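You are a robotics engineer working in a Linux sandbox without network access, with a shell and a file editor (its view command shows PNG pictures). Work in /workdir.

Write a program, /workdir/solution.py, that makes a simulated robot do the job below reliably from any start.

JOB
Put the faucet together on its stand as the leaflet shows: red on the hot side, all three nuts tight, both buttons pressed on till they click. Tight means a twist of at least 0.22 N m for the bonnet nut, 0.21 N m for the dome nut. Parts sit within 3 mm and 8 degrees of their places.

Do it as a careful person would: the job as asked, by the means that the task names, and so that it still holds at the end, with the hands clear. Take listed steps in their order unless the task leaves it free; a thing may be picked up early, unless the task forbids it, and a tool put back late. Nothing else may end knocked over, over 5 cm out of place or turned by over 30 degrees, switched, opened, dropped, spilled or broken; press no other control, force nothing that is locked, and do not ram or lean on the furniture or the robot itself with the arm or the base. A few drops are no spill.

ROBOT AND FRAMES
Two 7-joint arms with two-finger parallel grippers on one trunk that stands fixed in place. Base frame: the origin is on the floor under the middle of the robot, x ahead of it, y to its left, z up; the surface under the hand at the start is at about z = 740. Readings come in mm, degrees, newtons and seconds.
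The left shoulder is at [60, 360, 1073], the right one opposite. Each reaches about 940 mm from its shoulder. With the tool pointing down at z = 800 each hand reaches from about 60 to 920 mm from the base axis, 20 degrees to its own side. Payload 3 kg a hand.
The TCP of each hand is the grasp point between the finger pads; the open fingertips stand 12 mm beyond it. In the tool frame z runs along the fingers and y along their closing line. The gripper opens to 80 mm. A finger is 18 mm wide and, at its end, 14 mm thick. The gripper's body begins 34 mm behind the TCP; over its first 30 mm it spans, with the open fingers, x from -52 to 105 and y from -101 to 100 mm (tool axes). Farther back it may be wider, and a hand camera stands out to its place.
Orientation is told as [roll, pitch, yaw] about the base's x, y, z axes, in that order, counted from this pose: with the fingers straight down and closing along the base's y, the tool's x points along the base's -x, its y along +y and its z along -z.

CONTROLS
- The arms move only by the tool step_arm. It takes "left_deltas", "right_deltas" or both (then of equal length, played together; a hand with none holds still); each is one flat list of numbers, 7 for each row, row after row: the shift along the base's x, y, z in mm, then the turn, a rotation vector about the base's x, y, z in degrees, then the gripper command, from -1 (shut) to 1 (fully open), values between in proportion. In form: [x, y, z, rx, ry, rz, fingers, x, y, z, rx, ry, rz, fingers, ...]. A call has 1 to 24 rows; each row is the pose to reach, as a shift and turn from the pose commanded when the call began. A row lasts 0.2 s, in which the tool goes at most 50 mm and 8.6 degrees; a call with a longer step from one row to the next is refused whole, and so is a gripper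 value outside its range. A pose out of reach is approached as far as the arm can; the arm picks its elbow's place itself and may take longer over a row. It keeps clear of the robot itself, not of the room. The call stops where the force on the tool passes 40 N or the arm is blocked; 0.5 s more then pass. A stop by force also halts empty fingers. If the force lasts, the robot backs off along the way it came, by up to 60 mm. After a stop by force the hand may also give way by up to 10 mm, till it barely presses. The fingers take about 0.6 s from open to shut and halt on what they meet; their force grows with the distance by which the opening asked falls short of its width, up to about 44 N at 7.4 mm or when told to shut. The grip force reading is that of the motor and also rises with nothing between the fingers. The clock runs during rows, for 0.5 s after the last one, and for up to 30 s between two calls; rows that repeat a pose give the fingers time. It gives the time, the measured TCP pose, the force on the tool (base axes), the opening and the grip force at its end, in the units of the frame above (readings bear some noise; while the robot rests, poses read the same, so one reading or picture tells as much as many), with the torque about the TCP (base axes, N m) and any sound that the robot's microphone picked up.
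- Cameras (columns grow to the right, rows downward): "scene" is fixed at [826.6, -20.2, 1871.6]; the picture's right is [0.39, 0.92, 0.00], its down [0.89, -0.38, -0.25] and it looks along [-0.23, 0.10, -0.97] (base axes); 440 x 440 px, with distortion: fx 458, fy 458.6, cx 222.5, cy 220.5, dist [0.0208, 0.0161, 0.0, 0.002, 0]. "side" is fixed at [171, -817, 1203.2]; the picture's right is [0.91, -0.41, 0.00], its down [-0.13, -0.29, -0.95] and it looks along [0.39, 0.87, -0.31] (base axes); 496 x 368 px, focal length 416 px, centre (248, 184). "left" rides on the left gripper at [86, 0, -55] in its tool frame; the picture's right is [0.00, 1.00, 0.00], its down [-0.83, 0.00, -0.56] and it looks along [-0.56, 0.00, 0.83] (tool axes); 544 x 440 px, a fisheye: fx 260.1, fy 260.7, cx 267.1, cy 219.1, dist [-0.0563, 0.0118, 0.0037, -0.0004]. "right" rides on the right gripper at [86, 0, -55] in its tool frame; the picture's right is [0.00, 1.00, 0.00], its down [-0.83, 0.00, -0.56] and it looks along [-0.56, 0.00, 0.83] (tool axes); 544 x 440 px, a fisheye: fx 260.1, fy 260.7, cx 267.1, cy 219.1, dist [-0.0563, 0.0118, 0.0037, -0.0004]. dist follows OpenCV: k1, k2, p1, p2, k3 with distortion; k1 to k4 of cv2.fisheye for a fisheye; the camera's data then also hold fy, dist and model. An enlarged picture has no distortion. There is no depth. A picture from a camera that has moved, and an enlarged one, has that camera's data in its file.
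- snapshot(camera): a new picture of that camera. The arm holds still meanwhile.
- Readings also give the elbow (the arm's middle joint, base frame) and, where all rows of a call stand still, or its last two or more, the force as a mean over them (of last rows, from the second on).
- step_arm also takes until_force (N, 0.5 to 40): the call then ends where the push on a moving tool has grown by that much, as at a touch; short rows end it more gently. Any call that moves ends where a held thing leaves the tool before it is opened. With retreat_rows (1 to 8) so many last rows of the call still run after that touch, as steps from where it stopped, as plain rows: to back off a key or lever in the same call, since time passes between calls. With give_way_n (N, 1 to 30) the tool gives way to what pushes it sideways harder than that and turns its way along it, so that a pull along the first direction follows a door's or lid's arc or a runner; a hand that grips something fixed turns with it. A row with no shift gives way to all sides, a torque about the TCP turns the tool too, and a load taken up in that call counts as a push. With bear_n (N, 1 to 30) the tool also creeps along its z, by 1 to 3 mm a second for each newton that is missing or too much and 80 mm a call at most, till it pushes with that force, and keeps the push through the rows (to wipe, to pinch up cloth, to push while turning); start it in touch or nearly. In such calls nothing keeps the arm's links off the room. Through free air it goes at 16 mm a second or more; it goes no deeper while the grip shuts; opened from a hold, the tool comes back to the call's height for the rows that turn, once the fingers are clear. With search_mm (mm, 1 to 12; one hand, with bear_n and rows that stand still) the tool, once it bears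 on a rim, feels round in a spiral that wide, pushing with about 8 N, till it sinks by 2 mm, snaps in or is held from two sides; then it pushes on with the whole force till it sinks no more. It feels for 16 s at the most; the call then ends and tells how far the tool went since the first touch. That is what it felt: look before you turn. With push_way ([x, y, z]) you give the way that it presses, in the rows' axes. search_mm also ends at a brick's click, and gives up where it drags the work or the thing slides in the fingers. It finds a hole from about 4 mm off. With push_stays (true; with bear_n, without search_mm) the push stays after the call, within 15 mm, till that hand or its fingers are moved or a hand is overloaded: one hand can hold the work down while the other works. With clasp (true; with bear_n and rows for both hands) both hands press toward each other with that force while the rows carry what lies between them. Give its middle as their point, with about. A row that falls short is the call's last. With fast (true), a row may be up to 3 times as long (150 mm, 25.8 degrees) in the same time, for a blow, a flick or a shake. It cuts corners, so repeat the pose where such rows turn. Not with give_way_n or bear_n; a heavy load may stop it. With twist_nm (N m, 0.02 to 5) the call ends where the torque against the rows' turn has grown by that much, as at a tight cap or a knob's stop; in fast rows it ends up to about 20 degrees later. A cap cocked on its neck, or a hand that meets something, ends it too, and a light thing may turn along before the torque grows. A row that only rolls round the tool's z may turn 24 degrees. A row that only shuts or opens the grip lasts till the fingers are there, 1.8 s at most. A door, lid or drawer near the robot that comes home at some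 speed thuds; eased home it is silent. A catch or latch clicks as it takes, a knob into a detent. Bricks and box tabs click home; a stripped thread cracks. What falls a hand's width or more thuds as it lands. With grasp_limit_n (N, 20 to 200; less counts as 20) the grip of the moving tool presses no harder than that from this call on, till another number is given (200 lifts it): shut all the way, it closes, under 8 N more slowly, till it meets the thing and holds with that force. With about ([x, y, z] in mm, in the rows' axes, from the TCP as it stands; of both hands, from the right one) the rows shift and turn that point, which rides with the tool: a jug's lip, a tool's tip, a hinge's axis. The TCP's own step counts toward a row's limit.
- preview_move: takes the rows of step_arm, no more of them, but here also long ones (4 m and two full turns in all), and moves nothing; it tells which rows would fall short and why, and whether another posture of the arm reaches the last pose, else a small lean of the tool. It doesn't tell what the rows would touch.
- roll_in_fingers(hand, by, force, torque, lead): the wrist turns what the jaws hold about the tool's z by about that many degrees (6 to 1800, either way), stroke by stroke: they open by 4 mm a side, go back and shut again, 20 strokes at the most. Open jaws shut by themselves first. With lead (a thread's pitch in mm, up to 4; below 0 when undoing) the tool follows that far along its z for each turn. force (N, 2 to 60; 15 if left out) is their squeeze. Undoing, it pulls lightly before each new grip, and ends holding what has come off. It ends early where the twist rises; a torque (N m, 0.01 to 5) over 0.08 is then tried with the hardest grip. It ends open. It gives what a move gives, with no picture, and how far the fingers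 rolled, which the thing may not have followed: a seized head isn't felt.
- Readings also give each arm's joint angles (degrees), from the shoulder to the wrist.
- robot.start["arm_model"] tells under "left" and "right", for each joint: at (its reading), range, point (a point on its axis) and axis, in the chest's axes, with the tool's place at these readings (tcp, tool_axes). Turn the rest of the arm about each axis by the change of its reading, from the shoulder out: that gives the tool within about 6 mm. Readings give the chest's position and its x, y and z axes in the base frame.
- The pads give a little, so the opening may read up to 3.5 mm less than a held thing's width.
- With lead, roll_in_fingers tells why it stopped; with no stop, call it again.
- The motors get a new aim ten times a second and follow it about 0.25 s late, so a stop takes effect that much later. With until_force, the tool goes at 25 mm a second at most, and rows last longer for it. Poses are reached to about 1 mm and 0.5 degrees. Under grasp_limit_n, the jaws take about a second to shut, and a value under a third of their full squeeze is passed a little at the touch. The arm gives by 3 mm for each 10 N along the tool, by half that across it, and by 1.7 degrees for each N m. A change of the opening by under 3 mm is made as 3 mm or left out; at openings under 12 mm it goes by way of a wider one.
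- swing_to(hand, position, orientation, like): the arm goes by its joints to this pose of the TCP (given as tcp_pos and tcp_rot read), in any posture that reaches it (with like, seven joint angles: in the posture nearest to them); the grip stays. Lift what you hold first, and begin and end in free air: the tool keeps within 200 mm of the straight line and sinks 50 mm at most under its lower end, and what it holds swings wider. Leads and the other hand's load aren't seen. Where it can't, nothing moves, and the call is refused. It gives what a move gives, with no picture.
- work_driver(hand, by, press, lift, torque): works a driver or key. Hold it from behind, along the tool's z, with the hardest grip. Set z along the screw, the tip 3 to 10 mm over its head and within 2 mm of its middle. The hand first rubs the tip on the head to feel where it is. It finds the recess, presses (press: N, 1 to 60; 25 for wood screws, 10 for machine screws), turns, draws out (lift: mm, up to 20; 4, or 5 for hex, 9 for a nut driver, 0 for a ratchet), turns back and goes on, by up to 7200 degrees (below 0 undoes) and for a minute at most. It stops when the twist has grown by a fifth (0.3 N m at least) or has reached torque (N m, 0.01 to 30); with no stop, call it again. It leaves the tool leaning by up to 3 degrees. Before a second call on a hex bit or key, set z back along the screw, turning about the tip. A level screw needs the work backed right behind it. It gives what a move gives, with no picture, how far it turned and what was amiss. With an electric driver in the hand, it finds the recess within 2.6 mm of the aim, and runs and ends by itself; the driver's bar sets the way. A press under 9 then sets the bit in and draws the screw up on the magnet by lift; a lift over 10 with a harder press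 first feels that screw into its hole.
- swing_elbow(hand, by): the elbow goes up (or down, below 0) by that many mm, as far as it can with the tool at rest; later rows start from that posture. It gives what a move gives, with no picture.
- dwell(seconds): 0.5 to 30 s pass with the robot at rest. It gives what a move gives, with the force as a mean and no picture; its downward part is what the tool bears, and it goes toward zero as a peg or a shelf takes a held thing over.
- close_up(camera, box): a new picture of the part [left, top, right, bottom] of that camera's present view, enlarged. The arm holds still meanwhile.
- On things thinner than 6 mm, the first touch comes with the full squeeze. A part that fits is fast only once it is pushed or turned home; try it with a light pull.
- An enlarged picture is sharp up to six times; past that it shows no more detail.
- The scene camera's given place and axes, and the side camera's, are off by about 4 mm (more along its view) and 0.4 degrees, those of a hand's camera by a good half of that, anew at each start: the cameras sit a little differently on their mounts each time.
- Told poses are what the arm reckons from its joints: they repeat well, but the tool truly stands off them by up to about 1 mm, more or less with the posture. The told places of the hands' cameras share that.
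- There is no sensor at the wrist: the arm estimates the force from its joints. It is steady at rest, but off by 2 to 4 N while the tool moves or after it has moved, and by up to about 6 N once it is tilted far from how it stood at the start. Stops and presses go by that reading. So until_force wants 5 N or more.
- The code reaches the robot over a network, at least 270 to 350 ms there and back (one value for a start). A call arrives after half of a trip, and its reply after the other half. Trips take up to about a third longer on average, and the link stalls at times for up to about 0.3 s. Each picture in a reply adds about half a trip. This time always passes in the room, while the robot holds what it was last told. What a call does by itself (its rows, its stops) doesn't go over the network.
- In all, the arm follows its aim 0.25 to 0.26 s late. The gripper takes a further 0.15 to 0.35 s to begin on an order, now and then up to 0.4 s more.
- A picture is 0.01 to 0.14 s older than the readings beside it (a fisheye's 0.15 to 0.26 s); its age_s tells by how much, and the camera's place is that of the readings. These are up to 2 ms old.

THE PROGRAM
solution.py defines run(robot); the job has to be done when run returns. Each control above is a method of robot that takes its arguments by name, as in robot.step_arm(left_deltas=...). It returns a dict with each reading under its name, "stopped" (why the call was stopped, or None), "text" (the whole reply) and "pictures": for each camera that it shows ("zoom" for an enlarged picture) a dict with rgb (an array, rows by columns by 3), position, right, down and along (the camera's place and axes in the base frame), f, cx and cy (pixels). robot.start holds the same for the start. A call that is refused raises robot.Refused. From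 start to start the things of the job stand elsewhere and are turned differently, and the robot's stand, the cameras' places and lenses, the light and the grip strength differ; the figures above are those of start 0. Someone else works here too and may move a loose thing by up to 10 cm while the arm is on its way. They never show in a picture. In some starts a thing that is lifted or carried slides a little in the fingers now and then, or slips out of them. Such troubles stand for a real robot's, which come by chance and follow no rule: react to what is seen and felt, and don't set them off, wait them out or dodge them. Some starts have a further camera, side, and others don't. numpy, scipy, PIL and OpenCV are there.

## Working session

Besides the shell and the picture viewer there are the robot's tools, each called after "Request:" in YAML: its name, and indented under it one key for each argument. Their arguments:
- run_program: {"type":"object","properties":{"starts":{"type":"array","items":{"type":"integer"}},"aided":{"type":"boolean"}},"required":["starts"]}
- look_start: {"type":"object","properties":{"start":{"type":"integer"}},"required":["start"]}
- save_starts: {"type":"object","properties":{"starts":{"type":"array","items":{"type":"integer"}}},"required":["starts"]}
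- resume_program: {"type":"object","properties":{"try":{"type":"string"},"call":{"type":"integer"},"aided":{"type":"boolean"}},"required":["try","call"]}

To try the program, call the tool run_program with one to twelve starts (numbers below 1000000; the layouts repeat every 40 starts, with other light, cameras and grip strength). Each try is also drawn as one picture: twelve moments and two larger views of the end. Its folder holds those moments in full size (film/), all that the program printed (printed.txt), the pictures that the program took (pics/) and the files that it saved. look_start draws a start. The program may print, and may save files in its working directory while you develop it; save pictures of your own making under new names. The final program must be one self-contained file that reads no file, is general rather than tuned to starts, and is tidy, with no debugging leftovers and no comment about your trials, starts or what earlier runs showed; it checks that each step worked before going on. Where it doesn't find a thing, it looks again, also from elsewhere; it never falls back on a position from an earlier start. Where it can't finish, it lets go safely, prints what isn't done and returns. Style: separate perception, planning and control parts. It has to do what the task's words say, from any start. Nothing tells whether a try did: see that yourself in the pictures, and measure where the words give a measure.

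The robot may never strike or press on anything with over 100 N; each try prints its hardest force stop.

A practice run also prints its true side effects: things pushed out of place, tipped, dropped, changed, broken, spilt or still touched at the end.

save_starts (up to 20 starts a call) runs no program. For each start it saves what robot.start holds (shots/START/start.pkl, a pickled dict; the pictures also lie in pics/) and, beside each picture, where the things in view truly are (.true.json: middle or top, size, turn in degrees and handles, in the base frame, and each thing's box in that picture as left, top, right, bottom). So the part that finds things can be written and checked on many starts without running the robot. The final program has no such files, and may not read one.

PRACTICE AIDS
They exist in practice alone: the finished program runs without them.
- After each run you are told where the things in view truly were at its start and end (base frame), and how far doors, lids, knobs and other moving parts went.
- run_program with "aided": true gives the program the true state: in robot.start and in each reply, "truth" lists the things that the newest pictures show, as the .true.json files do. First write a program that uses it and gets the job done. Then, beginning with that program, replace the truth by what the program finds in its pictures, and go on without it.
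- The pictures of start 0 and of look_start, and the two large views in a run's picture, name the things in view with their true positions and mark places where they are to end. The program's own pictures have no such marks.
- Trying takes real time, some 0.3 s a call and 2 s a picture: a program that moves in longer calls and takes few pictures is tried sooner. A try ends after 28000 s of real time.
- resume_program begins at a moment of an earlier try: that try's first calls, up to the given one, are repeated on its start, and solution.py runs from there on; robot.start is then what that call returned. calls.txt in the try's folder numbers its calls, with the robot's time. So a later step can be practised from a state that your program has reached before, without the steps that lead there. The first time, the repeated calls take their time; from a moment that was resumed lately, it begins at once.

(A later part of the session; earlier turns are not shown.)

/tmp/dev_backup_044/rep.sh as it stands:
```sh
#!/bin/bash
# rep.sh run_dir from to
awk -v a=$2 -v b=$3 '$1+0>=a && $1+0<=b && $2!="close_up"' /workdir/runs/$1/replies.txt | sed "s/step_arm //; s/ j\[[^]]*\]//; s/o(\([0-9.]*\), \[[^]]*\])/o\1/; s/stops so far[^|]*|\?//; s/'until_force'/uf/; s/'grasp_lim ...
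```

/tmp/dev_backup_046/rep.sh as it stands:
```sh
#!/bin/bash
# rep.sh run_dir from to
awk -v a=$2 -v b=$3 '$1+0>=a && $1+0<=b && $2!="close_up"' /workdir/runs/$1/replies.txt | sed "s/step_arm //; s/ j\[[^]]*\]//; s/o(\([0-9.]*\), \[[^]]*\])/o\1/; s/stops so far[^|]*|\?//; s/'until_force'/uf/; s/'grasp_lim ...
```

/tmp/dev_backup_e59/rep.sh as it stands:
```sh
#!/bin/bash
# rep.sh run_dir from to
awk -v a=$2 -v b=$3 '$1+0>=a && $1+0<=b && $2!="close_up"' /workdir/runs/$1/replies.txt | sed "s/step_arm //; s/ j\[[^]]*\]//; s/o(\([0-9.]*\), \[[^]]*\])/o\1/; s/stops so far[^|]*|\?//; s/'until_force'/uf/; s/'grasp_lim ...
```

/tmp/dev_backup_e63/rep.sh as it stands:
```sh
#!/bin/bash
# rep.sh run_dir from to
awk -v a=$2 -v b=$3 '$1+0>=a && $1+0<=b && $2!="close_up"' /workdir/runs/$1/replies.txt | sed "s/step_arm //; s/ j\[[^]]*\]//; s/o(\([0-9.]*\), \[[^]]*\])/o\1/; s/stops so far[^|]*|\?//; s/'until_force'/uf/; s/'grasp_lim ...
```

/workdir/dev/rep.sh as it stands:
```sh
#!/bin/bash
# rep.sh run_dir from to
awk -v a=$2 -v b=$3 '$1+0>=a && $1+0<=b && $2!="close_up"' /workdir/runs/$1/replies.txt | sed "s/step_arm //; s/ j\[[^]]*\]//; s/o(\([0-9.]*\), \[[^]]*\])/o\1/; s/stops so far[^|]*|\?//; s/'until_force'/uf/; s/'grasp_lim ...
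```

Request:
run_program:
  starts: [12,14,15,17,19,41,42,43,47]
  aided: true

```text
start 12: the program ran to its end; ended at 1429 s after 693 calls; force stops 0; side effects: none; picture: runs/054_start12/film.png
truly, at the start (base frame, mm): deck gasket middle [705.0, 332.0, 759.0], turned -83.0 degrees; deck plate middle [585.0, 388.0, 747.0], turned 68.0 degrees; valve seat middle [537.0, -76.0, 745.0], turned 75.0 degrees; red cartridge middle [582.0, 15.0, 770.0], turned 47.0 degrees; trim sleeve middle [812.0, 50.0, 755.0], turned 141.0 degrees; faucet handle middle [759.0, -425.0, 752.0], turned -107.0 degrees; valve seat middle [764.0, -30.0, 745.0], turned 150.0 degrees; blue cartridge middle [829.0, 131.0, 770.0], turned 72.0 degrees; trim sleeve middle [613.0, -118.0, 755.0], turned 55.0 degrees; faucet handle middle [920.0, -318.0, 752.0], turned -112.0 degrees; faucet spout middle [483.0, -226.0, 753.0], turned 173.0 degrees; lift rod middle [864.0, -155.0, 810.0], turned -105.0 degrees; bonnet nut middle [503.0, 97.0, 748.0], turned -7.0 degrees; red index button middle [745.0, -321.0, 745.0], turned -51.0 degrees; bonnet nut middle [665.0, 205.0, 748.0], turned 124.0 degrees; blue index button middle [688.0, -298.0, 745.0], turned -127.0 degrees
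truly, at the end (base frame, mm): deck gasket middle [679.0, 50.0, 791.0], turned -90.0 degrees; deck plate middle [679.0, 50.0, 800.0], turned -90.0 degrees; valve seat middle [675.0, 101.0, 799.0], turned 155.0 degrees; red cartridge middle [676.0, 101.0, 833.0], turned 19.0 degrees; trim sleeve middle [450.0, -98.0, 755.0], turned -156.0 degrees; faucet handle middle [759.0, -425.0, 752.0], turned -107.0 degrees; valve seat middle [675.0, -1.0, 803.0], turned 106.0 degrees; blue cartridge middle [680.0, 4.0, 841.0], turned -23.0 degrees; trim sleeve middle [613.0, -118.0, 755.0], turned 55.0 degrees; faucet handle middle [436.0, 179.0, 752.0], turned 45.0 degrees; faucet spout middle [483.0, -226.0, 753.0], turned 173.0 degrees; lift rod middle [864.0, -155.0, 810.0], turned -105.0 degrees; bonnet nut middle [503.0, 97.0, 748.0], turned -7.0 degrees; red index button middle [745.0, -321.0, 745.0], turned -51.0 degrees; bonnet nut middle [665.0, 205.0, 748.0], turned 124.0 degrees; blue index button middle [688.0, -298.0, 745.0], turned -127.0 degrees
                                                                                                                                                                                                                                                                                                                                                                                                                                                                                                                                                                                                                                                                                                                                                                                                                                                                                                                                                                                                                                                                                                                                                                                                                                                                                                                                                                                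                                                                                                                                                                                                                                                                                                                                                                                                                                                                                                                                                                                                                                                                                                                                                                                                                                                                                                                                                                                                                                                                                                                          
UNDONE ['the cartridge on the cold side', 'the bonnet nut on the hot side'] clock 1428.9

start 14: the program ran to its end; ended at 2278 s after 1353 calls; force stops 0; side effects: none; picture: runs/054_start14/film.png
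truly, at the start (base frame, mm): deck gasket middle [702.0, 382.0, 759.0], turned -74.0 degrees; deck plate middle [817.0, 476.0, 756.0], turned 14.0 degrees; valve seat middle [821.0, 102.0, 745.0], turned 132.0 degrees; red cartridge middle [488.0, 88.0, 770.0], turned 173.0 degrees; trim sleeve middle [640.0, -232.0, 755.0], turned 175.0 degrees; faucet handle middle [568.0, -156.0, 752.0], turned 78.0 degrees; valve seat middle [739.0, 179.0, 745.0], turned -176.0 degrees; blue cartridge middle [605.0, 480.0, 770.0], turned -153.0 degrees; trim sleeve middle [762.0, 78.0, 755.0], turned -16.0 degrees; faucet handle middle [380.0, -27.0, 752.0], turned -3.0 degrees; faucet spout middle [854.0, -179.0, 753.0], turned 169.0 degrees; lift rod middle [700.0, -58.0, 810.0], turned -90.0 degrees; bonnet nut middle [765.0, 255.0, 748.0], turned -19.0 degrees; red index button middle [579.0, -316.0, 745.0], turned 85.0 degrees; bonnet nut middle [465.0, 291.0, 748.0], turned -151.0 degrees; blue index button middle [692.0, -130.0, 745.0], turned 42.0 degrees
truly, at the end (base frame, mm): deck gasket middle [629.0, 99.0, 791.0], turned -90.0 degrees; deck plate middle [628.0, 100.0, 800.0], turned -90.0 degrees; valve seat middle [625.0, 50.0, 799.0], turned 10.0 degrees; red cartridge middle [625.0, 151.0, 833.0], turned -174.0 degrees; trim sleeve middle [625.0, 49.0, 818.0], turned -155.0 degrees; faucet handle middle [625.0, 49.0, 845.0], turned 105.0 degrees; valve seat middle [624.0, 151.0, 799.0], turned -95.0 degrees; blue cartridge middle [625.0, 49.0, 833.0], turned 175.0 degrees; trim sleeve middle [626.0, 150.0, 818.0], turned -62.0 degrees; faucet handle middle [625.0, 150.0, 845.0], turned 31.0 degrees; faucet spout middle [582.0, 101.0, 839.0], turned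 -92.0 degrees; lift rod middle [648.0, 97.0, 836.0], turned 24.0 degrees; bonnet nut middle [625.0, 151.0, 820.0], turned -82.0 degrees; red index button middle [625.0, 151.0, 864.0], turned 121.0 degrees; bonnet nut middle [625.0, 49.0, 820.0], turned -171.0 degrees; blue index button middle [625.0, 49.0, 864.0], turned 71.0 degrees
                                                                                                                                                                                                                                                                                                                                                                                                                                                                                                                                                                                                                                                                                                                                                                                                                                                                                                                                                                                                                                                                                                                                                                                                                                                                                                                                                                                                                                                                                                                                                                                                                                                                                                                                                                                                                                                                                                                                                                                                                                                                                                                                               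                                                                                                                                                                                                                                                                                                                                                                                                                             
UNDONE [] clock 2277.9

start 15: the program ran to its end; ended at 1946 s after 1151 calls; force stops 1, the hardest at 40 N; side effects: none; picture: runs/054_start15/film.png
truly, at the start (base frame, mm): deck gasket middle [696.0, 181.0, 759.0], turned -91.0 degrees; deck plate middle [559.0, 95.0, 747.0], turned 120.0 degrees; valve seat middle [398.0, -55.0, 745.0], turned 87.0 degrees; red cartridge middle [799.0, -65.0, 770.0], turned -50.0 degrees; trim sleeve middle [516.0, -309.0, 755.0], turned -108.0 degrees; faucet handle middle [649.0, -485.0, 752.0], turned -177.0 degrees; valve seat middle [508.0, 67.0, 745.0], turned 91.0 degrees; blue cartridge middle [373.0, 43.0, 770.0], turned -176.0 degrees; trim sleeve middle [749.0, -187.0, 755.0], turned 62.0 degrees; faucet handle middle [729.0, -545.0, 752.0], turned -161.0 degrees; faucet spout middle [566.0, -326.0, 753.0], turned -110.0 degrees; lift rod middle [786.0, -297.0, 810.0], turned -74.0 degrees; bonnet nut middle [472.0, -64.0, 748.0], turned -71.0 degrees; red index button middle [592.0, -438.0, 745.0], turned 34.0 degrees; bonnet nut middle [721.0, 37.0, 748.0], turned -84.0 degrees; blue index button middle [807.0, -395.0, 745.0], turned 36.0 degrees
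truly, at the end (base frame, mm): deck gasket middle [629.0, -101.0, 791.0], turned -90.0 degrees; deck plate middle [628.0, -100.0, 800.0], turned -90.0 degrees; valve seat middle [625.0, -152.0, 799.0], turned 77.0 degrees; red cartridge middle [625.0, -49.0, 833.0], turned -39.0 degrees; trim sleeve middle [625.0, -49.0, 818.0], turned -93.0 degrees; faucet handle middle [625.0, -49.0, 845.0], turned -151.0 degrees; valve seat middle [624.0, -49.0, 799.0], turned 69.0 degrees; blue cartridge middle [625.0, -150.0, 833.0], turned 155.0 degrees; trim sleeve middle [626.0, -151.0, 818.0], turned 17.0 degrees; faucet handle middle [625.0, -151.0, 845.0], turned -135.0 degrees; faucet spout middle [582.0, -99.0, 839.0], turned -91.0 degrees; lift rod middle [649.0, -100.0, 836.0], turned -60.0 degrees; bonnet nut middle [625.0, -151.0, 819.0], turned -60.0 degrees; red index button middle [625.0, -49.0, 864.0], turned 64.0 degrees; bonnet nut middle [625.0, -49.0, 820.0], turned -93.0 degrees; blue index button middle [625.0, -150.0, 864.0], turned 49.0 degrees
                                                                                                                                                                                                                                                                                                                                                                                                                                                                                                                                                                                                                                                                                                                                                                                                                                                                                                                                                                                                                                                                                                                                                                                                                                                                                                                                                                          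                                                                                                                                                                                                                                                                                                                                                                                                                                                                                                                                                                                                                                                                                                                                                                                                                                                                                                                                                                                                                                                                                                                                                                                                  
UNDONE [] clock 1945.7

start 17: the program ran to its end; ended at 2477 s after 1471 calls; force stops 1, the hardest at 40 N; side effects: none; picture: runs/054_start17/film.png
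truly, at the start (base frame, mm): deck gasket middle [710.0, 374.0, 759.0], turned -65.0 degrees; deck plate middle [850.0, 459.0, 757.0], turned 5.0 degrees; valve seat middle [724.0, 204.0, 745.0], turned 73.0 degrees; red cartridge middle [587.0, 442.0, 770.0], turned -51.0 degrees; trim sleeve middle [480.0, 117.0, 755.0], turned 16.0 degrees; faucet handle middle [809.0, 31.0, 752.0], turned -127.0 degrees; valve seat middle [537.0, 1.0, 745.0], turned -92.0 degrees; blue cartridge middle [801.0, 147.0, 770.0], turned 77.0 degrees; trim sleeve middle [550.0, -281.0, 755.0], turned -168.0 degrees; faucet handle middle [628.0, -371.0, 752.0], turned 171.0 degrees; faucet spout middle [398.0, -67.0, 753.0], turned -163.0 degrees; lift rod middle [721.0, -131.0, 810.0], turned -77.0 degrees; bonnet nut middle [514.0, 424.0, 748.0], turned 69.0 degrees; red index button middle [896.0, -230.0, 745.0], turned -177.0 degrees; bonnet nut middle [728.0, 71.0, 748.0], turned 1.0 degrees; blue index button middle [528.0, -134.0, 745.0], turned 96.0 degrees
truly, at the end (base frame, mm): deck gasket middle [629.0, 100.0, 791.0], turned -90.0 degrees; deck plate middle [629.0, 99.0, 800.0], turned -90.0 degrees; valve seat middle [624.0, 49.0, 799.0], turned 157.0 degrees; red cartridge middle [625.0, 150.0, 833.0], turned -77.0 degrees; trim sleeve middle [626.0, 150.0, 818.0], turned 46.0 degrees; faucet handle middle [625.0, 150.0, 845.0], turned 165.0 degrees; valve seat middle [625.0, 152.0, 799.0], turned -113.0 degrees; blue cartridge middle [625.0, 49.0, 833.0], turned 78.0 degrees; trim sleeve middle [625.0, 50.0, 818.0], turned -138.0 degrees; faucet handle middle [626.0, 49.0, 845.0], turned -136.0 degrees; faucet spout middle [582.0, 102.0, 839.0], turned -93.0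 degrees; lift rod middle [649.0, 97.0, 836.0], turned 35.0 degrees; bonnet nut middle [625.0, 151.0, 819.0], turned -6.0 degrees; red index button middle [625.0, 150.0, 864.0], turned -40.0 degrees; bonnet nut middle [625.0, 49.0, 820.0], turned 76.0 degrees; blue index button middle [625.0, 49.0, 864.0], turned 111.0 degrees
                                                                                                                                                                                                                                                                                                                                                                                                                                                                                                                                                                                                                                                                                                                                                                                                                                                                                                                                                                                                                                                                                                                                                                                                                                                                                                                                                                                                                                                                                                                                                                                                                                                                                                                                                                                                                                                                                                                                                                                                                                                                                                                                                       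                                                                                                                                                                                                                                                                                                                                                                                                                     
UNDONE [] clock 2476.9

start 19: the program ran to its end; ended at 2026 s after 1220 calls; force stops 0; side effects: none; picture: runs/054_start19/film.png
truly, at the start (base frame, mm): deck gasket middle [646.0, 374.0, 759.0], turned -86.0 degrees; deck plate middle [541.0, 406.0, 747.0], turned 84.0 degrees; valve seat middle [454.0, 243.0, 745.0], turned -3.0 degrees; red cartridge middle [758.0, 207.0, 770.0], turned 135.0 degrees; trim sleeve middle [885.0, -205.0, 755.0], turned -82.0 degrees; faucet handle middle [569.0, -252.0, 752.0], turned -111.0 degrees; valve seat middle [408.0, 67.0, 745.0], turned 54.0 degrees; blue cartridge middle [769.0, 153.0, 770.0], turned 40.0 degrees; trim sleeve middle [466.0, -102.0, 755.0], turned -128.0 degrees; faucet handle middle [587.0, -327.0, 752.0], turned 98.0 degrees; faucet spout middle [776.0, 43.0, 753.0], turned -178.0 degrees; lift rod middle [741.0, -117.0, 810.0], turned -90.0 degrees; bonnet nut middle [832.0, 192.0, 748.0], turned -32.0 degrees; red index button middle [701.0, -300.0, 745.0], turned 114.0 degrees; bonnet nut middle [603.0, 501.0, 748.0], turned 27.0 degrees; blue index button middle [828.0, -172.0, 745.0], turned 67.0 degrees
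truly, at the end (base frame, mm): deck gasket middle [629.0, 100.0, 791.0], turned -90.0 degrees; deck plate middle [629.0, 100.0, 800.0], turned -90.0 degrees; valve seat middle [624.0, 49.0, 799.0], turned -24.0 degrees; red cartridge middle [625.0, 151.0, 833.0], turned 132.0 degrees; trim sleeve middle [626.0, 152.0, 818.0], turned 37.0 degrees; faucet handle middle [625.0, 151.0, 845.0], turned -77.0 degrees; valve seat middle [625.0, 152.0, 799.0], turned 90.0 degrees; blue cartridge middle [625.0, 49.0, 833.0], turned 40.0 degrees; trim sleeve middle [626.0, 49.0, 818.0], turned -114.0 degrees; faucet handle middle [625.0, 49.0, 845.0], turned 135.0 degrees; faucet spout middle [582.0, 101.0, 839.0], turned -92.0 degrees; lift rod middle [646.0, 99.0, 836.0], turned -68.0 degrees; bonnet nut middle [625.0, 49.0, 820.0], turned -76.0 degrees; red index button middle [625.0, 151.0, 864.0], turned 159.0 degrees; bonnet nut middle [625.0, 151.0, 820.0], turned -40.0 degrees; blue index button middle [625.0, 49.0, 864.0], turned 67.0 degrees
                                                                                                                                                                                                                                                                                                                                                                                                                                                                                                                                                                                                                                                                                                                                                                                                                                                                                                                                                                                                                                                                                                                                                                                                                                                                                                                                                                                          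                                                                                                                                                                                                                                                                                                                                                                                                                                                                                                                                                                                                                                                                                                                                                                                                                                                                                                                                                                                                                                                                                                                                                                                  
UNDONE [] clock 2025.4

start 41: the program ran to its end; ended at 1671 s after 791 calls; force stops 0; side effects: none; picture: runs/054_start41/film.png
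truly, at the start (base frame, mm): deck gasket middle [669.0, 252.0, 759.0], turned -123.0 degrees; deck plate middle [762.0, 22.0, 750.0], turned -167.0 degrees; valve seat middle [777.0, -58.0, 745.0], turned -119.0 degrees; red cartridge middle [480.0, 288.0, 770.0], turned -70.0 degrees; trim sleeve middle [604.0, -243.0, 755.0], turned 99.0 degrees; faucet handle middle [613.0, -321.0, 752.0], turned 115.0 degrees; valve seat middle [432.0, 15.0, 745.0], turned 126.0 degrees; blue cartridge middle [714.0, -55.0, 770.0], turned 140.0 degrees; trim sleeve middle [364.0, -140.0, 755.0], turned 169.0 degrees; faucet handle middle [553.0, -513.0, 752.0], turned -8.0 degrees; faucet spout middle [701.0, -430.0, 753.0], turned 174.0 degrees; lift rod middle [798.0, -267.0, 810.0], turned -62.0 degrees; bonnet nut middle [700.0, 108.0, 748.0], turned -88.0 degrees; red index button middle [904.0, -385.0, 745.0], turned 125.0 degrees; bonnet nut middle [789.0, 109.0, 748.0], turned -171.0 degrees; blue index button middle [536.0, -447.0, 745.0], turned -108.0 degrees
truly, at the end (base frame, mm): deck gasket middle [628.0, -50.0, 792.0], turned -90.0 degrees; deck plate middle [629.0, -50.0, 800.0], turned -90.0 degrees; valve seat middle [625.0, -101.0, 819.0], turned -104.0 degrees; red cartridge middle [480.0, 288.0, 770.0], turned -70.0 degrees; trim sleeve middle [604.0, -243.0, 755.0], turned 99.0 degrees; faucet handle middle [613.0, -321.0, 752.0], turned 115.0 degrees; valve seat middle [625.0, 1.0, 799.0], turned 135.0 degrees; blue cartridge middle [450.0, 20.0, 770.0], turned -160.0 degrees; trim sleeve middle [364.0, -140.0, 755.0], turned 169.0 degrees; faucet handle middle [553.0, -513.0, 752.0], turned -8.0 degrees; faucet spout middle [701.0, -430.0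, 753.0], turned 174.0 degrees; lift rod middle [798.0, -267.0, 810.0], turned -62.0 degrees; bonnet nut middle [700.0, 108.0, 748.0], turned -88.0 degrees; red index button middle [904.0, -385.0, 745.0], turned 125.0 degrees; bonnet nut middle [789.0, 109.0, 748.0], turned -171.0 degrees; blue index button middle [536.0, -447.0, 745.0], turned -108.0 degrees
                                                                                                                                                                                                                                                                                                                                                                                                                                                                                                                                                                                                                                                                                                                                                                                                                                                                                                                                                                                                                                                                                                                                                                                                                                                                                                                                                                                                                                                                                                                                                                                                                                                                                                                                                                                                                                                                                                                                                                                                                                                                                                                      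                                                                                                                                                                                                                                                                                                                                                                                    
UNDONE ['the valve seat on the cold side', 'the cartridge on the hot side'] clock 1670.5

start 42: the program ran to its end; ended at 2071 s after 1267 calls; force stops 1, the hardest at 40 N; side effects: none; picture: runs/054_start42/film.png
truly, at the start (base frame, mm): deck gasket middle [662.0, 230.0, 759.0], turned -103.0 degrees; deck plate middle [457.0, 115.0, 747.0], turned -105.0 degrees; valve seat middle [631.0, 62.0, 745.0], turned 39.0 degrees; red cartridge middle [696.0, 95.0, 770.0], turned 44.0 degrees; trim sleeve middle [823.0, -388.0, 755.0], turned 76.0 degrees; faucet handle middle [579.0, -272.0, 752.0], turned -112.0 degrees; valve seat middle [436.0, -37.0, 745.0], turned -73.0 degrees; blue cartridge middle [711.0, 20.0, 770.0], turned -24.0 degrees; trim sleeve middle [669.0, -563.0, 755.0], turned -35.0 degrees; faucet handle middle [479.0, -308.0, 752.0], turned 157.0 degrees; faucet spout middle [460.0, -180.0, 753.0], turned 134.0 degrees; lift rod middle [803.0, -289.0, 810.0], turned -90.0 degrees; bonnet nut middle [515.0, -59.0, 748.0], turned -51.0 degrees; red index button middle [831.0, -105.0, 745.0], turned -48.0 degrees; bonnet nut middle [388.0, 179.0, 748.0], turned 55.0 degrees; blue index button middle [615.0, -482.0, 745.0], turned -90.0 degrees
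truly, at the end (base frame, mm): deck gasket middle [629.0, -100.0, 791.0], turned -90.0 degrees; deck plate middle [629.0, -99.0, 800.0], turned -90.0 degrees; valve seat middle [624.0, -151.0, 799.0], turned 69.0 degrees; red cartridge middle [625.0, -49.0, 833.0], turned 28.0 degrees; trim sleeve middle [626.0, -151.0, 818.0], turned 122.0 degrees; faucet handle middle [625.0, -48.0, 845.0], turned -105.0 degrees; valve seat middle [624.0, -49.0, 799.0], turned -106.0 degrees; blue cartridge middle [626.0, -151.0, 833.0], turned -43.0 degrees; trim sleeve middle [625.0, -48.0, 818.0], turned -5.0 degrees; faucet handle middle [625.0, -151.0, 845.0], turned 164.0 degrees; faucet spout middle [582.0, -99.0, 839.0], turned -91.0 degrees; lift rod middle [647.0, -99.0, 836.0], turned -113.0 degrees; bonnet nut middle [625.0, -49.0, 820.0], turned -130.0 degrees; red index button middle [625.0, -49.0, 864.0], turned 11.0 degrees; bonnet nut middle [625.0, -151.0, 819.0], turned 33.0 degrees; blue index button middle [626.0, -151.0, 864.0], turned -60.0 degrees
                                                                                                                                                                                                                                                                                                                                                                                                                                                                                                                                                                                                                                                                                                                                                                                                                                                                                                                                                                                                                                                                                                                                                                                                                                                                                                                                                                          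                                                                                                                                                                                                                                                                                                                                                                                                                                                                                                                                                                                                                                                                                                                                                                                                                                                                                                                                                                                                                                                                                                                                                                                                  
UNDONE [] clock 2070.4

start 43: the program ran to its end; ended at 2158 s after 1228 calls; force stops 1, the hardest at 42 N; side effects: none; picture: runs/054_start43/film.png
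truly, at the start (base frame, mm): deck gasket middle [736.0, 281.0, 759.0], turned -98.0 degrees; deck plate middle [578.0, 390.0, 747.0], turned -97.0 degrees; valve seat middle [716.0, 158.0, 745.0], turned 117.0 degrees; red cartridge middle [785.0, -47.0, 770.0], turned 16.0 degrees; trim sleeve middle [873.0, -466.0, 755.0], turned 156.0 degrees; faucet handle middle [708.0, -353.0, 752.0], turned 104.0 degrees; valve seat middle [608.0, 210.0, 745.0], turned -91.0 degrees; blue cartridge middle [532.0, 221.0, 770.0], turned -99.0 degrees; trim sleeve middle [739.0, 24.0, 755.0], turned 65.0 degrees; faucet handle middle [506.0, -409.0, 752.0], turned 135.0 degrees; faucet spout middle [455.0, -51.0, 753.0], turned 178.0 degrees; lift rod middle [827.0, -190.0, 810.0], turned -87.0 degrees; bonnet nut middle [557.0, 277.0, 748.0], turned 108.0 degrees; red index button middle [719.0, -127.0, 745.0], turned -63.0 degrees; bonnet nut middle [541.0, 60.0, 748.0], turned 97.0 degrees; blue index button middle [438.0, -124.0, 745.0], turned -144.0 degrees
truly, at the end (base frame, mm): deck gasket middle [629.0, 1.0, 791.0], turned -90.0 degrees; deck plate middle [629.0, 1.0, 800.0], turned -90.0 degrees; valve seat middle [625.0, -50.0, 799.0], turned 133.0 degrees; red cartridge middle [625.0, 51.0, 833.0], turned 32.0 degrees; trim sleeve middle [626.0, 51.0, 818.0], turned -102.0 degrees; faucet handle middle [626.0, 52.0, 845.0], turned 149.0 degrees; valve seat middle [625.0, 51.0, 799.0], turned -86.0 degrees; blue cartridge middle [625.0, -51.0, 833.0], turned -124.0 degrees; trim sleeve middle [625.0, -50.0, 818.0], turned 155.0 degrees; faucet handle middle [626.0, -52.0, 845.0], turned 150.0 degrees; faucet spout middle [582.0, 0.0, 839.0], turned -91.0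 degrees; lift rod middle [649.0, 1.0, 836.0], turned -113.0 degrees; bonnet nut middle [625.0, 51.0, 820.0], turned 73.0 degrees; red index button middle [625.0, 51.0, 864.0], turned -78.0 degrees; bonnet nut middle [625.0, -51.0, 820.0], turned 179.0 degrees; blue index button middle [625.0, -51.0, 864.0], turned -144.0 degrees
                                                                                                                                                                                                                                                                                                                                                                                                                                                                                                                                                                                                                                                                                                                                                                                                                                                                                                                                                                                                                                                                                                                                                                                                                                                                                                                                                                                                                                                                                                                                                                                                                                                                                                                                                                                                                                                                                                                                                                                                                                                                                                                                                    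                                                                                                                                                                                                                                                                                                                                                                                                                        
UNDONE [] clock 2157.5

start 47: the program ran to its end; ended at 1958 s after 1192 calls; force stops 0; side effects: none; picture: runs/054_start47/film.png
truly, at the start (base frame, mm): deck gasket middle [574.0, 246.0, 759.0], turned -109.0 degrees; deck plate middle [474.0, 294.0, 756.0], turned 2.0 degrees; valve seat middle [369.0, -50.0, 745.0], turned -39.0 degrees; red cartridge middle [735.0, 21.0, 770.0], turned 150.0 degrees; trim sleeve middle [752.0, -298.0, 755.0], turned -70.0 degrees; faucet handle middle [831.0, -482.0, 752.0], turned -21.0 degrees; valve seat middle [424.0, -94.0, 745.0], turned 157.0 degrees; blue cartridge middle [803.0, 69.0, 770.0], turned 7.0 degrees; trim sleeve middle [816.0, -385.0, 755.0], turned -48.0 degrees; faucet handle middle [783.0, -65.0, 752.0], turned -71.0 degrees; faucet spout middle [559.0, -365.0, 753.0], turned -112.0 degrees; lift rod middle [782.0, -181.0, 810.0], turned -86.0 degrees; bonnet nut middle [827.0, 214.0, 748.0], turned 96.0 degrees; red index button middle [460.0, -262.0, 745.0], turned -19.0 degrees; bonnet nut middle [749.0, 296.0, 748.0], turned 26.0 degrees; blue index button middle [531.0, -232.0, 745.0], turned -55.0 degrees
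truly, at the end (base frame, mm): deck gasket middle [629.0, -1.0, 791.0], turned -90.0 degrees; deck plate middle [629.0, 0.0, 800.0], turned -90.0 degrees; valve seat middle [625.0, 52.0, 799.0], turned 0.0 degrees; red cartridge middle [626.0, 51.0, 833.0], turned 130.0 degrees; trim sleeve middle [626.0, 51.0, 818.0], turned -54.0 degrees; faucet handle middle [626.0, -52.0, 845.0], turned -2.0 degrees; valve seat middle [624.0, -51.0, 799.0], turned 177.0 degrees; blue cartridge middle [626.0, -51.0, 833.0], turned -25.0 degrees; trim sleeve middle [626.0, -52.0, 818.0], turned -3.0 degrees; faucet handle middle [626.0, 51.0, 845.0], turned -44.0 degrees; faucet spout middle [582.0, 0.0, 839.0], turned -91.0 degrees; lift rod middle [648.0, 1.0, 836.0], turned -82.0 degrees; bonnet nut middle [625.0, -51.0, 819.0], turned 46.0 degrees; red index button middle [626.0, 51.0, 864.0], turned 26.0 degrees; bonnet nut middle [625.0, 51.0, 820.0], turned -17.0 degrees; blue index button middle [626.0, -51.0, 864.0], turned -55.0 degrees
                                                                                                                                                                                                                                                                                                                                                                                                                                                                                                                                                                                                                                                                                                                                                                                                                                                                                                                                                                                                                                                                                                                                                                                                                                                                                                                                                                                                   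                                                                                                                                                                                                                                                                                                                                                                                                                                                                                                                                                                                                                                                                                                                                                                                                                                                                                                                                                                                                                                                                                                                                                                         
UNDONE [] clock 1957.7
```

```bash
cd /workdir/dev; cat summ.sh; ./summ.sh 054 170 22
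```

```text
#!/bin/bash
for d in /workdir/runs/$1_*; do echo "== $d"; grep -a "Trouble:\|Giving\|tight\|set down\|sank.*\[.*[12]\.[24]\|UNDONE\|heard\|off \|survey\|Error\|in hand.*ERR" $d/printed.txt | grep -av "heard: snap" | cut -c1-${2:-130} | uniq | head -${3:-25}; done
== /workdir/runs/054_start12
[44] survey; missing [] 3
Trouble: the fingers met something beside the deck plate.
Trouble: the deck plate is not where it was.
[228]   in hand valve seat@[675.9   2.3 875.4] y-59.7 t0.3 s0.64 shift [-2.66 -0.    2.19] turn 0.00 ERR [ 0.8  2.4 -1.6] tilt 1
[262] set down at [450.    -0.03 740.  ]
[281] set down at [ 450. -100.  740.]
[301] set down at [429.98 180.   740.  ]
[305]   in hand handle@[426.7 180.6 799.4] y179.9 t1.9 s0.87 shift [-2.79  0.14  2.02] turn 2.23 ERR [-3.7  1.7 -0.6] tilt 0
[383]   off [0.9  0.36 2.83] [ 0.22 -0.01  0.14]
[384]   off [0.2  0.06 2.83] [-0.15 -0.26  0.14]
Trouble: the right arm fell short of a pose.
[387]   off [-0.9  -0.7  -5.48] [-0.25  0.37 -0.4 ]
[405]   off [ 2.6  2.5 -2.3] [ 0.73 -1.34  0.33]
Trouble: the cartridge on the cold side is not home.
Trouble: the blue cartridge has moved.
Trouble: the fingers missed the blue cartridge.
[471] survey; missing [] 3
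Trouble: no hand can take the blue cartridge.
[491] survey; missing [] 3
Trouble: no hand can take the blue cartridge.
[524] survey; missing [] 3
Trouble: no hand can take the blue cartridge.
== /workdir/runs/054_start14
[44] survey; missing [] 3
[115]   off [ 2.2   1.8  -1.45] [ 0.06 -0.85  0.12]
[129] set down at [ 407.  -239.5  740. ]
[222] set down at [470.32 -79.59 743.62]
[225]   in hand valve seat@[470.2 -79.6 803.3] y-119.8 t5.2 s0.53 shift [0.   0.   0.75] turn 0.00 ERR [2.  1.2 2.3] tilt 10
[279] set down at [ 462.31 -193.25  755.83]
[318]   off [ 3.   0.  -0.6] [-0.03 -0.94  0.53]
[499]   tight 1170 of 1248.01 [ 0.24  0.04  0.16  0.29 -0.03  0.09  0.35  0.06 -0.21  0.47  0.15 -0.06] idle 0.02 -0.06 0.28
[628]   tight 1080 of 1295.99 [ 0.03 -0.04 -0.11 -0.15 -0.03 -0.    0.16  0.21  0.36  0.42  0.29  0.08] idle -0.01 -0.01 0.24
[668]   off [ 0.6  -1.4  -6.84] [-0.   0.  -0.5]
[669]   off [ 0.8  -1.4  -3.74] [-0.01 -0.1  -0.5 ]
[903]   tight 2250 of 2280.00 [ 0.01  0.19  0.21  0.05 -0.05  0.22  0.35  0.1  -0.04  0.37  0.12 -0.03] idle -0.05 -0.05 0.22
[1152]   in hand lift rod@[699.6 -64.4 897.8] y-0.6 t2.7 s0.48 shift [ 6.02 -0.25 -0.17] turn 3.14 ERR [-1.6 -2.9 10.7] tilt 1
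[1156]   in hand lift rod@[646.3  99.6 876.3] y-7.7 t0.2 s0.46 shift [ 0.1  -0.02  0.59] turn 0.09 ERR [-1.6 -3.4 10.3] tilt 2
[1157]   off [0.68 0.57 6.04] [0.22 0.1  0.05]
[1158]   off [0.48 0.67 5.94] [ 0.27 -0.62  0.12]
Trouble: the right arm fell short of a pose.
[1160]   off [ -1.4   -1.1  -11.18] [-0.38  0.34 -0.09]
[1163]   in hand lift rod@[647.4  99.2 897.2] y-7.8 t0.2 s0.49 shift [0.45 0.37 0.73] turn 0.27 ERR [-1.7 -2.5 10.2] tilt 2
[1163] set down at [700.7  -61.56 752.  ]
[1167]   in hand lift rod@[699.4 -62.3 812.5] y-0.5 t0.7 s0.56 shift [ 0.1   0.81 -0.19] turn 0.49 ERR [-1.1 -3.6 10.5] tilt 3
[1202] survey; missing [] 3
== /workdir/runs/054_start15
[44] survey; missing [] 3
[185]   off [ 0.1  -3.1   0.88] [-0.2  -0.4  -0.03]
[239] set down at [538.68 119.69 755.83]
[466]   tight 1080 of 1152.00 [-0.03 -0.09 -0.03 -0.08  0.02  0.02  0.1   0.16  0.45  0.38  0.18  0.22] idle 0.01 -0.07 0.26
Trouble: the bonnet nut is not where it was.
[498] survey; missing [] 3
[632]   tight 1080 of 1200.00 [-0.02 -0.1   0.08 -0.05  0.04  0.02  0.19  0.3   0.18  0.46  0.54  0.38] idle -0.05 -0.04 0.22
[864]   tight 2160 of 2184.00 [ 0.03 -0.02 -0.08 -0.02 -0.1  -0.02  0.02  0.36  0.32  0.28  0.02 -0.02] idle -0.04 -0.08 0.23
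[1122]   in hand lift rod@[ 790.1 -293.8  752.1] y16.3 t2.1 s0.70 shift [-0.04 -0.07 -0.09] turn 0.00 ERR [1.5 2.7 0.1] tilt 1
UNDONE [] clock 1945.7
== /workdir/runs/054_start17
[44] survey; missing [] 3
[105]   off [-0.1   4.3  -0.85] [ 0.27 -0.59 -0.12]
[119] set down at [408.93 282.85 740.27]
Trouble: the valve seat is not where it was.
[197] survey; missing [] 3
[280] set down at [410.  80. 740.]
Trouble: the fingers met something beside the handle.
[315] survey; missing [] 3
[328] set down at [450.01 200.01 740.  ]
[348] set down at [ 430.   -179.97  740.  ]
Trouble: the left arm was stopped: stopped in row 2 (left hand): the held thing left the tool; the commanded pose is now the measured one.
[393] survey; missing [] 3
[619]   tight 1080 of 1128.00 [-0.07  0.07  0.22  0.17  0.31  0.28  0.34  0.24  0.27  0.39  0.26  0.08] idle -0.07 0.02 0.25
Trouble: the bonnet nut is not where it was.
[647] survey; missing [] 3
[815]   tight 1170 of 1079.99 [ 0.27  0.14 -0.07  0.13 -0.08 -0.06  0.41  0.11 -0.01  0.35  0.14 -0.1 ] idle 0.07 -0.09 0.25
[1170]   tight 2700 of 2160.00 [ 0.04 -0.11  0.09  0.01  0.02 -0.07  0.1   0.07 -0.04 -0.12  0.14  0.08] idle 0.10 -0.08 0.13
Not sure that the dome nut is tight: the fingers slip at 0.13 N m or a little more.
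[1293]   in hand handle@[624.3  46.9 878.4] y43.7 t0.1 s0.26 shift [-0.    0.   -1.07] turn 0.00 ERR [ 0.3 -1.   7.4] tilt 0
[1306]   off [-2.28 -3.16  2.49] [ 0.2  -0.2   0.16]
[1308]   in hand handle@[624.9  47.3 877. ] y43.6 t0.3 s0.23 shift [-0.   -0.    0.33] turn 0.00 ERR [ 0.8 -1.7  7. ] tilt 0
[1317]   sank to 48.96 [1.2 0.  0. ]
== /workdir/runs/054_start19
[44] survey; missing [] 3
[216] set down at [471.93 252.   755.83]
[236]   in hand trim sleeve@[ 882.2 -205.1  770.5] y0.0 t0.1 s0.82 shift [-0.03  0.   -0.52] turn 0.00 ERR [-2.8 -1.   0.5] tilt 0
[236] set down at [450.  20. 740.]
[320]   off [ 3.  -1.9 -0.5] [-0.66 -0.26  0.06]
[474]   tight 1080 of 1080.00 [ 0.   -0.02  0.1   0.06 -0.04  0.19  0.15  0.24  0.34  0.38  0.13  0.33] idle -0.09 0.08 0.23
[635]   tight 1080 of 960.00 [0.03 0.04 0.06 0.01 0.05 0.29 0.34 0.26 0.17 0.45 0.23 0.03] idle -0.01 0.00 0.27
[934]   tight 2340 of 2112.00 [-0.02  0.37  0.17  0.08  0.07  0.1   0.09  0.05 -0.17  0.33  0.18  0.1 ] idle 0.01 -0.06 0.22
UNDONE [] clock 2025.4
== /workdir/runs/054_start41
[44] survey; missing [] 3
[115]   in hand deck plate@[760.7  25.7 744. ] y-77.3 t1.1 s0.37 shift [-0.72 -0.11 -0.39] turn 2.42 ERR [-39.6  -7.6   4.1] tilt 0
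[119]   in hand deck plate@[625.  -49.5 876.6] y0.1 t0.3 s0.29 shift [ 0.64 -0.26  0.44] turn 0.12 ERR [ -1.5 -39.6   4.6] tilt 1
[128]   in hand deck plate@[625.  -50.  876.2] y-0.2 t0.6 s0.31 shift [ 0.14 -0.21  0.32] turn 0.60 ERR [ -1.5 -40.1   4.2] tilt 2
[133]   sank to 77.97 [1.2 0.  0. ]
[135]   in hand deck plate@[626.1 -53.4 875. ] y-1.0 t3.3 s0.36 shift [-2.87  0.14  1.6 ] turn 3.42 ERR [ -0.5 -43.1   3. ] tilt 2
[147]   sank to 31.08 [-1.2  0.   0. ]
[149]   in hand deck plate@[626.4 -49.1 875.6] y0.1 t0.6 s0.37 shift [0.71 0.51 0.31] turn 0.19 ERR [  0.9 -42.1   0.7] tilt 0
[164]   sank to 30.77 [0.  1.2 0. ]
[166]   in hand deck plate@[625.4 -52.6 876.9] y0.1 t0.4 s0.35 shift [-2.29  0.08 -0.13] turn 0.44 ERR [  0.9 -44.7   0.9] tilt 0
[185]   sank to 30.82 [-0.  -1.2  0. ]
[187]   in hand deck plate@[625.9 -49.4 876.4] y0.2 t0.2 s0.35 shift [ 0.68 -0.31  0.44] turn 0.05 ERR [  0.4 -44.4   0.4] tilt 1
[198]   sank to 29.98 [2.4 0.  0. ]
[200]   in hand deck plate@[626.  -51.1 877.2] y-0.2 t0.2 s0.37 shift [-1.21  0.16 -0.83] turn 0.39 ERR [  0.5 -45.1   1.2] tilt 0
[214]   sank to 30.87 [-2.4  0.   0. ]
[216]   in hand deck plate@[624.8 -50.  876.1] y-0.0 t0.7 s0.34 shift [-0.43 -0.12  0.41] turn 0.51 ERR [  0.3 -45.    0.2] tilt 0
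[231]   sank to 25.71 [0.  2.4 0. ]
Trouble: the deck plate is not home.
Trouble: the deck plate is not where it was.
[306] survey; missing [] 3
[377]   sank to 28.36 [1.2 0.  0. ]
[390]   sank to 28.45 [-1.2  0.   0. ]
== /workdir/runs/054_start42
[44] survey; missing [] 3
[220] set down at [430.     0.03 740.  ]
[484]   tight 1350 of 1152.00 [0.31 0.13 0.09 0.22 0.3  0.06 0.22 0.25 0.08 0.37 0.16 0.02] idle 0.06 0.02 0.24
[668]   tight 1260 of 1128.00 [0.26 0.14 0.07 0.24 0.2  0.29 0.26 0.1  0.14 0.25 0.13 0.1 ] idle -0.06 -0.01 0.22
[955]   tight 2340 of 2232.00 [0.24 0.2  0.06 0.09 0.3  0.19 0.21 0.1  0.23 0.25 0.2  0.18] idle -0.11 0.02 0.22
Trouble: the trim sleeve is not where it was.
[991] survey; missing [] 3
Trouble: the lift rod has moved.
UNDONE [] clock 2070.4
== /workdir/runs/054_start43
[44] survey; missing [] 3
[73]   off [ 1.9  -2.1  10.39] [-0.24 -0.46 -0.23]
Trouble: the spout has moved.
[224] survey; missing [] 3
[234] set down at [458.68 119.69 755.83]
[255]   in hand trim sleeve@[ 872.3 -465.3  771.3] y-0.0 t0.1 s0.17 shift [-0.01 -0.   -0.84] turn 0.00 ERR [16.3 15.7 30.3] tilt 1
[255] set down at [410. -20. 740.]
Trouble: the right arm was stopped: stopped in row 1 (right hand): the held thing left the tool; the commanded pose is now the measured one.
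[277] survey; missing [] 3
[287] set down at [458.68  39.69 755.83]
[305] set down at [470. 140. 740.]
[370]   off [-2.04  5.52  0.38] [0.1  0.3  0.54]
[371]   off [-2.24  5.62  0.38] [0.1  0.3  0.54]
[542]   tight 1080 of 1176.00 [-0.08 -0.05 -0.04  0.03 -0.09 -0.    0.04  0.21  0.46  0.3   0.05  0.41] idle -0.05 -0.01 0.23
[687]   tight 1080 of 1128.00 [-0.14 -0.12 -0.08 -0.08 -0.03 -0.01  0.07  0.29  0.28  0.4   0.2  -0.05] idle 0.07 -0.12 0.23
[934]   tight 2250 of 2280.00 [ 0.27  0.3   0.24  0.09  0.1   0.25  0.3   0.18  0.05  0.43  0.19 -0.07] idle -0.05 -0.02 0.25
UNDONE [] clock 2157.5
== /workdir/runs/054_start47
[44] survey; missing [] 3
[57] set down at [407.   120.5  740.27]
[110]   off [ 0.1 -0.1  9.1] [0.9  0.2  0.44]
Trouble: the fingers missed the gasket.
[272] set down at [ 458.68 -120.31  755.83]
[493]   tight 1080 of 1152.00 [-0.07  0.04  0.05  0.03 -0.01 -0.02  0.15  0.22  0.3   0.47  0.37  0.26] idle -0.02 -0.05 0.24
[642]   tight 1080 of 1176.00 [-0.01  0.03  0.02  0.1   0.1   0.05  0.13  0.26  0.32  0.44  0.5   0.35] idle 0.03 -0.01 0.25
[904]   tight 2250 of 2184.00 [ 0.23  0.17  0.12 -0.01  0.24  0.28  0.16  0.1   0.4   0.26  0.06  0.08] idle -0.04 -0.02 0.23
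UNDONE [] clock 1957.7
```

```bash
cd /workdir/dev; grep -a "^\[2[0-5][0-9]\]" /workdir/runs/054_start12/printed.txt | cut -c1-190 | head -50; ./rep.sh 054_start12 214 250 230 50
```

```text
[201]     drive [0.01 0.23 5.2 ] [-0.5 -0.5  0.1]
[202]   pressed the valve seat on the hot side left 1.20 clicks 0 err [ 0.1  0.5 -0. ] tilt 0
[211]     drive [ 1.41 -0.37  5.1 ] [-0.8  1.   3.1]
[213]   pressed the valve seat on the hot side left 1.10 clicks 0 err [ 0.1  0.5 -0. ] tilt 0
[213] checkpoint step3
[213] pick valve seat@[763.  -28.8 740. ] y-0.0 t0.0 s0.48 right yaw 150 lean 0 cost 10.53
[223]   gripped 17.60 23.7
[224]   in hand valve seat@[764.3 -29.9 740.5] y-0.0 t0.1 s0.47 shift [-0.02 -0.   -0.26] turn 0.00 err [0.2 0.1 0.5] tilt 0
[228]   in hand valve seat@[675.9   2.3 875.4] y-59.7 t0.3 s0.64 shift [-2.66 -0.    2.19] turn 0.00 ERR [ 0.8  2.4 -1.6] tilt 1
[234]   aligned 2 [-0.01  0.22 -0.71] [-0.17  0.1  -0.07]
[238]     drive [-0.51  1.22  0.09] [2.  0.8 8.9]
[239]   sank to 25.19 [0. 0. 0.]
[239]     drive [-0.61  1.12  0.19] [3.1 1.5 1.5]
[239]   released at 25.19 clicks 0
[248]     drive [-0.2  -0.04  4.7 ] [ 1.1 -0.4  1.8]
[249]   pressed the valve seat on the cold side right 0.70 clicks 0 ERR [  0.4   0.5 -10. ] tilt 39
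[249] checkpoint step4
[249] shut in handle@[ 919.4 -316.3  740. ] y21.0 t0.0 s0.71 blue cartridge@[827.4 132.4 740. ] y-0.0 t0.0 s0.46 trim sleeve@[810.5  50.7 740. ] y0.0 t0.0 s0.44
[249] pick blue cartridge@[827.4 132.4 740. ] y-0.0 t0.0 s0.46 left yaw -37 lean 20 cost 4.26
[259]   gripped 7.90 23.9
214 l rows13 [-297.9,420.3,150.2,-0.1,0,59.9,-1] {} -> [379.9,519.4,1059] [-0.4,-0.4,0.1] F[-0.8,0,-1.7] o0 
215 r rows19 [383.6,491.2,-150.2,-0,-0.1,150.1,-0.4] {} -> [763.1,-29.4,910.6] [-0.3,0.1,150.3] F[0.4,-0.9,1] o25 
218 r rows4 [1.2,-0.7,-142.4,-0.1,0.1,-0.2,-0.4] {} -> [764.3,-29.2,767.7] [0,-0.1,150.1] F[1.1,-0.5,0.3] o25 
220 r rows1 [-0.1,-0.2,-0.3,-0,-0.1,-0.1,-0.4] {} -> [764.3,-29.5,767.8] [0,-0.1,150.1] F[1.4,-0.3,0.3] o25 
221 r rows3 [-0.1,-0.1,-11.2,-0,-0.1,-0.1,-0.4] {uf: 12} -> [764,-29.8,755.8] [0.2,0.2,149.7] F[2.3,0.8,-0.1] o25 
223 r rows1 [0,0,0,0,0,0,-1] {G} -> [764.1,-29.7,756.1] [0.1,0.2,149.7] F[2.1,1.8,0] o17.6 
225 r rows2 [0,0,30,0,0,0,-1] {} -> [764.3,-29.7,786] [0.2,0.2,149.7] F[2.7,-0.9,0.4] o17.6 
226 r rows11 [-88.7,29.5,127.4,-0,-0.2,-59.7,-1] {} -> [675.1,-0.6,913.3] [-0.2,0.4,89.8] F[0.4,0.3,0.9] o17.6 
227 r rows1 [0.2,0.3,-20.8,0.1,0.1,0.2,-1] {} -> [675.8,0,893.2] [-0.2,0.4,90] F[-0.6,-0.6,1.5] o17.6 
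229 r rows5 [-0.2,-2.8,-49.7,0.1,0.1,0.1,-1] {} -> [675,-3.2,842.8] [0.1,-0.1,90.5] F[3,-0.3,2.2] o17.6 
230 r rows1 [0.3,0.2,-3.7,-0.2,-0.1,-0.2,-1] {} -> [676.1,-2.7,839.3] [-0.1,0.3,89.9] F[0.7,-0.7,1.2] o17.6 
231 r rows1 [-0.4,-0.1,4,0.1,0.1,0.2,-1] {} -> [675.7,-3,842.5] [0,0.4,90.5] F[1.3,0.6,-1.3] o17.6 
232 r rows1 [-0.1,0.1,-3.5,0.1,0,-0.2,-1] {} -> [675.3,-2.4,840.3] [0.2,0.1,90.1] F[0.8,-0.8,0.2] o17.6 
233 r rows1 [0.1,-0.3,3.4,-0.1,-0.1,0,-1] {} -> [675.4,-2.5,843.4] [0.2,0.1,90.1] F[1.1,-0.7,-3] o17.6 
234 r rows1 [0.1,-0.2,-4.1,-0.1,-0.1,0,-1] {} -> [675.5,-2.6,838.6] [0.2,0.2,90.1] F[0.3,-1.2,2] o17.6 
235 r rows4 [0,-0.3,-5.4,0,-0.1,0,-1] {uf: 10} -> [676.2,-3.5,835.7] [0.1,0.2,90.1] F[-0.7,-1.4,5.8] o17.6 
236 r rows2 [-0.5,0.5,-2.9,0,0,0,-1] {uf: 6.2} -> [676.1,-3.2,835.3] [-0.4,0.2,90.1] F[2.6,-0.2,9.6] o17.6 
237 r rows1 [-0.4,0.3,-1,0,0,0,-1] {uf: 5} -> [675.6,-2.6,834.4] [-0.3,0.2,90.1] F[2.5,0.7,7.6] o17.6 
238 r rows2 [-0.1,-0.2,-1.6,0,0,0,-1] {uf: 5} -> [675,-1.6,832.9] [-0.3,0.2,90.1] F[2,0.8,8.9] o17.6 
239 r rows1 [0.4,0.8,4.8,0,0,0,-1] {} -> [674.9,-1.7,833] [0,0.2,90.1] F[3.1,1.5,1.5] o17.6 
240 r rows1 [0,0,0,0,0,0,-0.3] {} -> [674.8,-1.7,833] [0,0.2,90.1] F[2.7,1.2,1.3] o26.5 
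241 r rows4 [0,0,77.1,0,0,0,-0.3] {} -> [674.9,-2.6,909.5] [0,0.2,90.1] F[1,0.5,-0.7] o26.5 
242 r rows4 [0.6,1.7,0.3,0.2,-0.1,-30,-1] {} -> [675.3,-0.7,910.4] [-0.2,0.2,60.2] F[1,-0.2,0.3] o0 
243 r rows1 [0.1,0.1,-3.3,0.2,0,-0,-1] {} -> [675.3,-0.3,907] [-0.2,0.2,60.4] F[1.5,0.6,2.2] o0 
244 r rows4 [0.1,-0.1,-45.8,0.2,0,-0.1,-1] {} -> [675.3,-0.4,861.4] [0,-0.2,60.1] F[-0.4,-2,0.8] o0 
245 r rows7 [0.3,-0.1,-10.1,-0.1,0.1,0,-1] {uf: 10} -> [676.3,-0.2,851.3] [0,-0.2,60.1] F[0.5,-0.7,1.6] o0 
246 r rows7 [-0.6,-0.2,-10,0,0,0,-1] {uf: 9.2} -> [675.8,-0.7,840.9] [0,-0.2,60.1] F[-0.4,0.6,2.2] o0 
247 r rows7 [-0.2,0.2,-10,0,0,0,-1] {uf: 8.6} -> [675.5,-0.5,832.7] [0,-0.2,60.1] F[-0.8,-0.6,4.6] o0 
248 r rows4 [0,0,-4.7,0,0,0,-1] {uf: 6.2} -> [675.3,-0.5,832.7] [0,-0.1,60.1] F[1.1,-0.4,1.8] o0 UF4
249 r rows4 [0,0,77.3,0,0,0,-1] {} -> [675.3,-0.5,908.9] [0,-0.1,60.1] F[2.2,-0.7,-1.4] o0 
250 r rows14 [-295.1,-519.5,150.7,-0,0.1,-60.1,-1] {} -> [379.1,-520.2,1059.8] [0.2,0,-0.2] F[1.2,1.3,0.2] o0 
```

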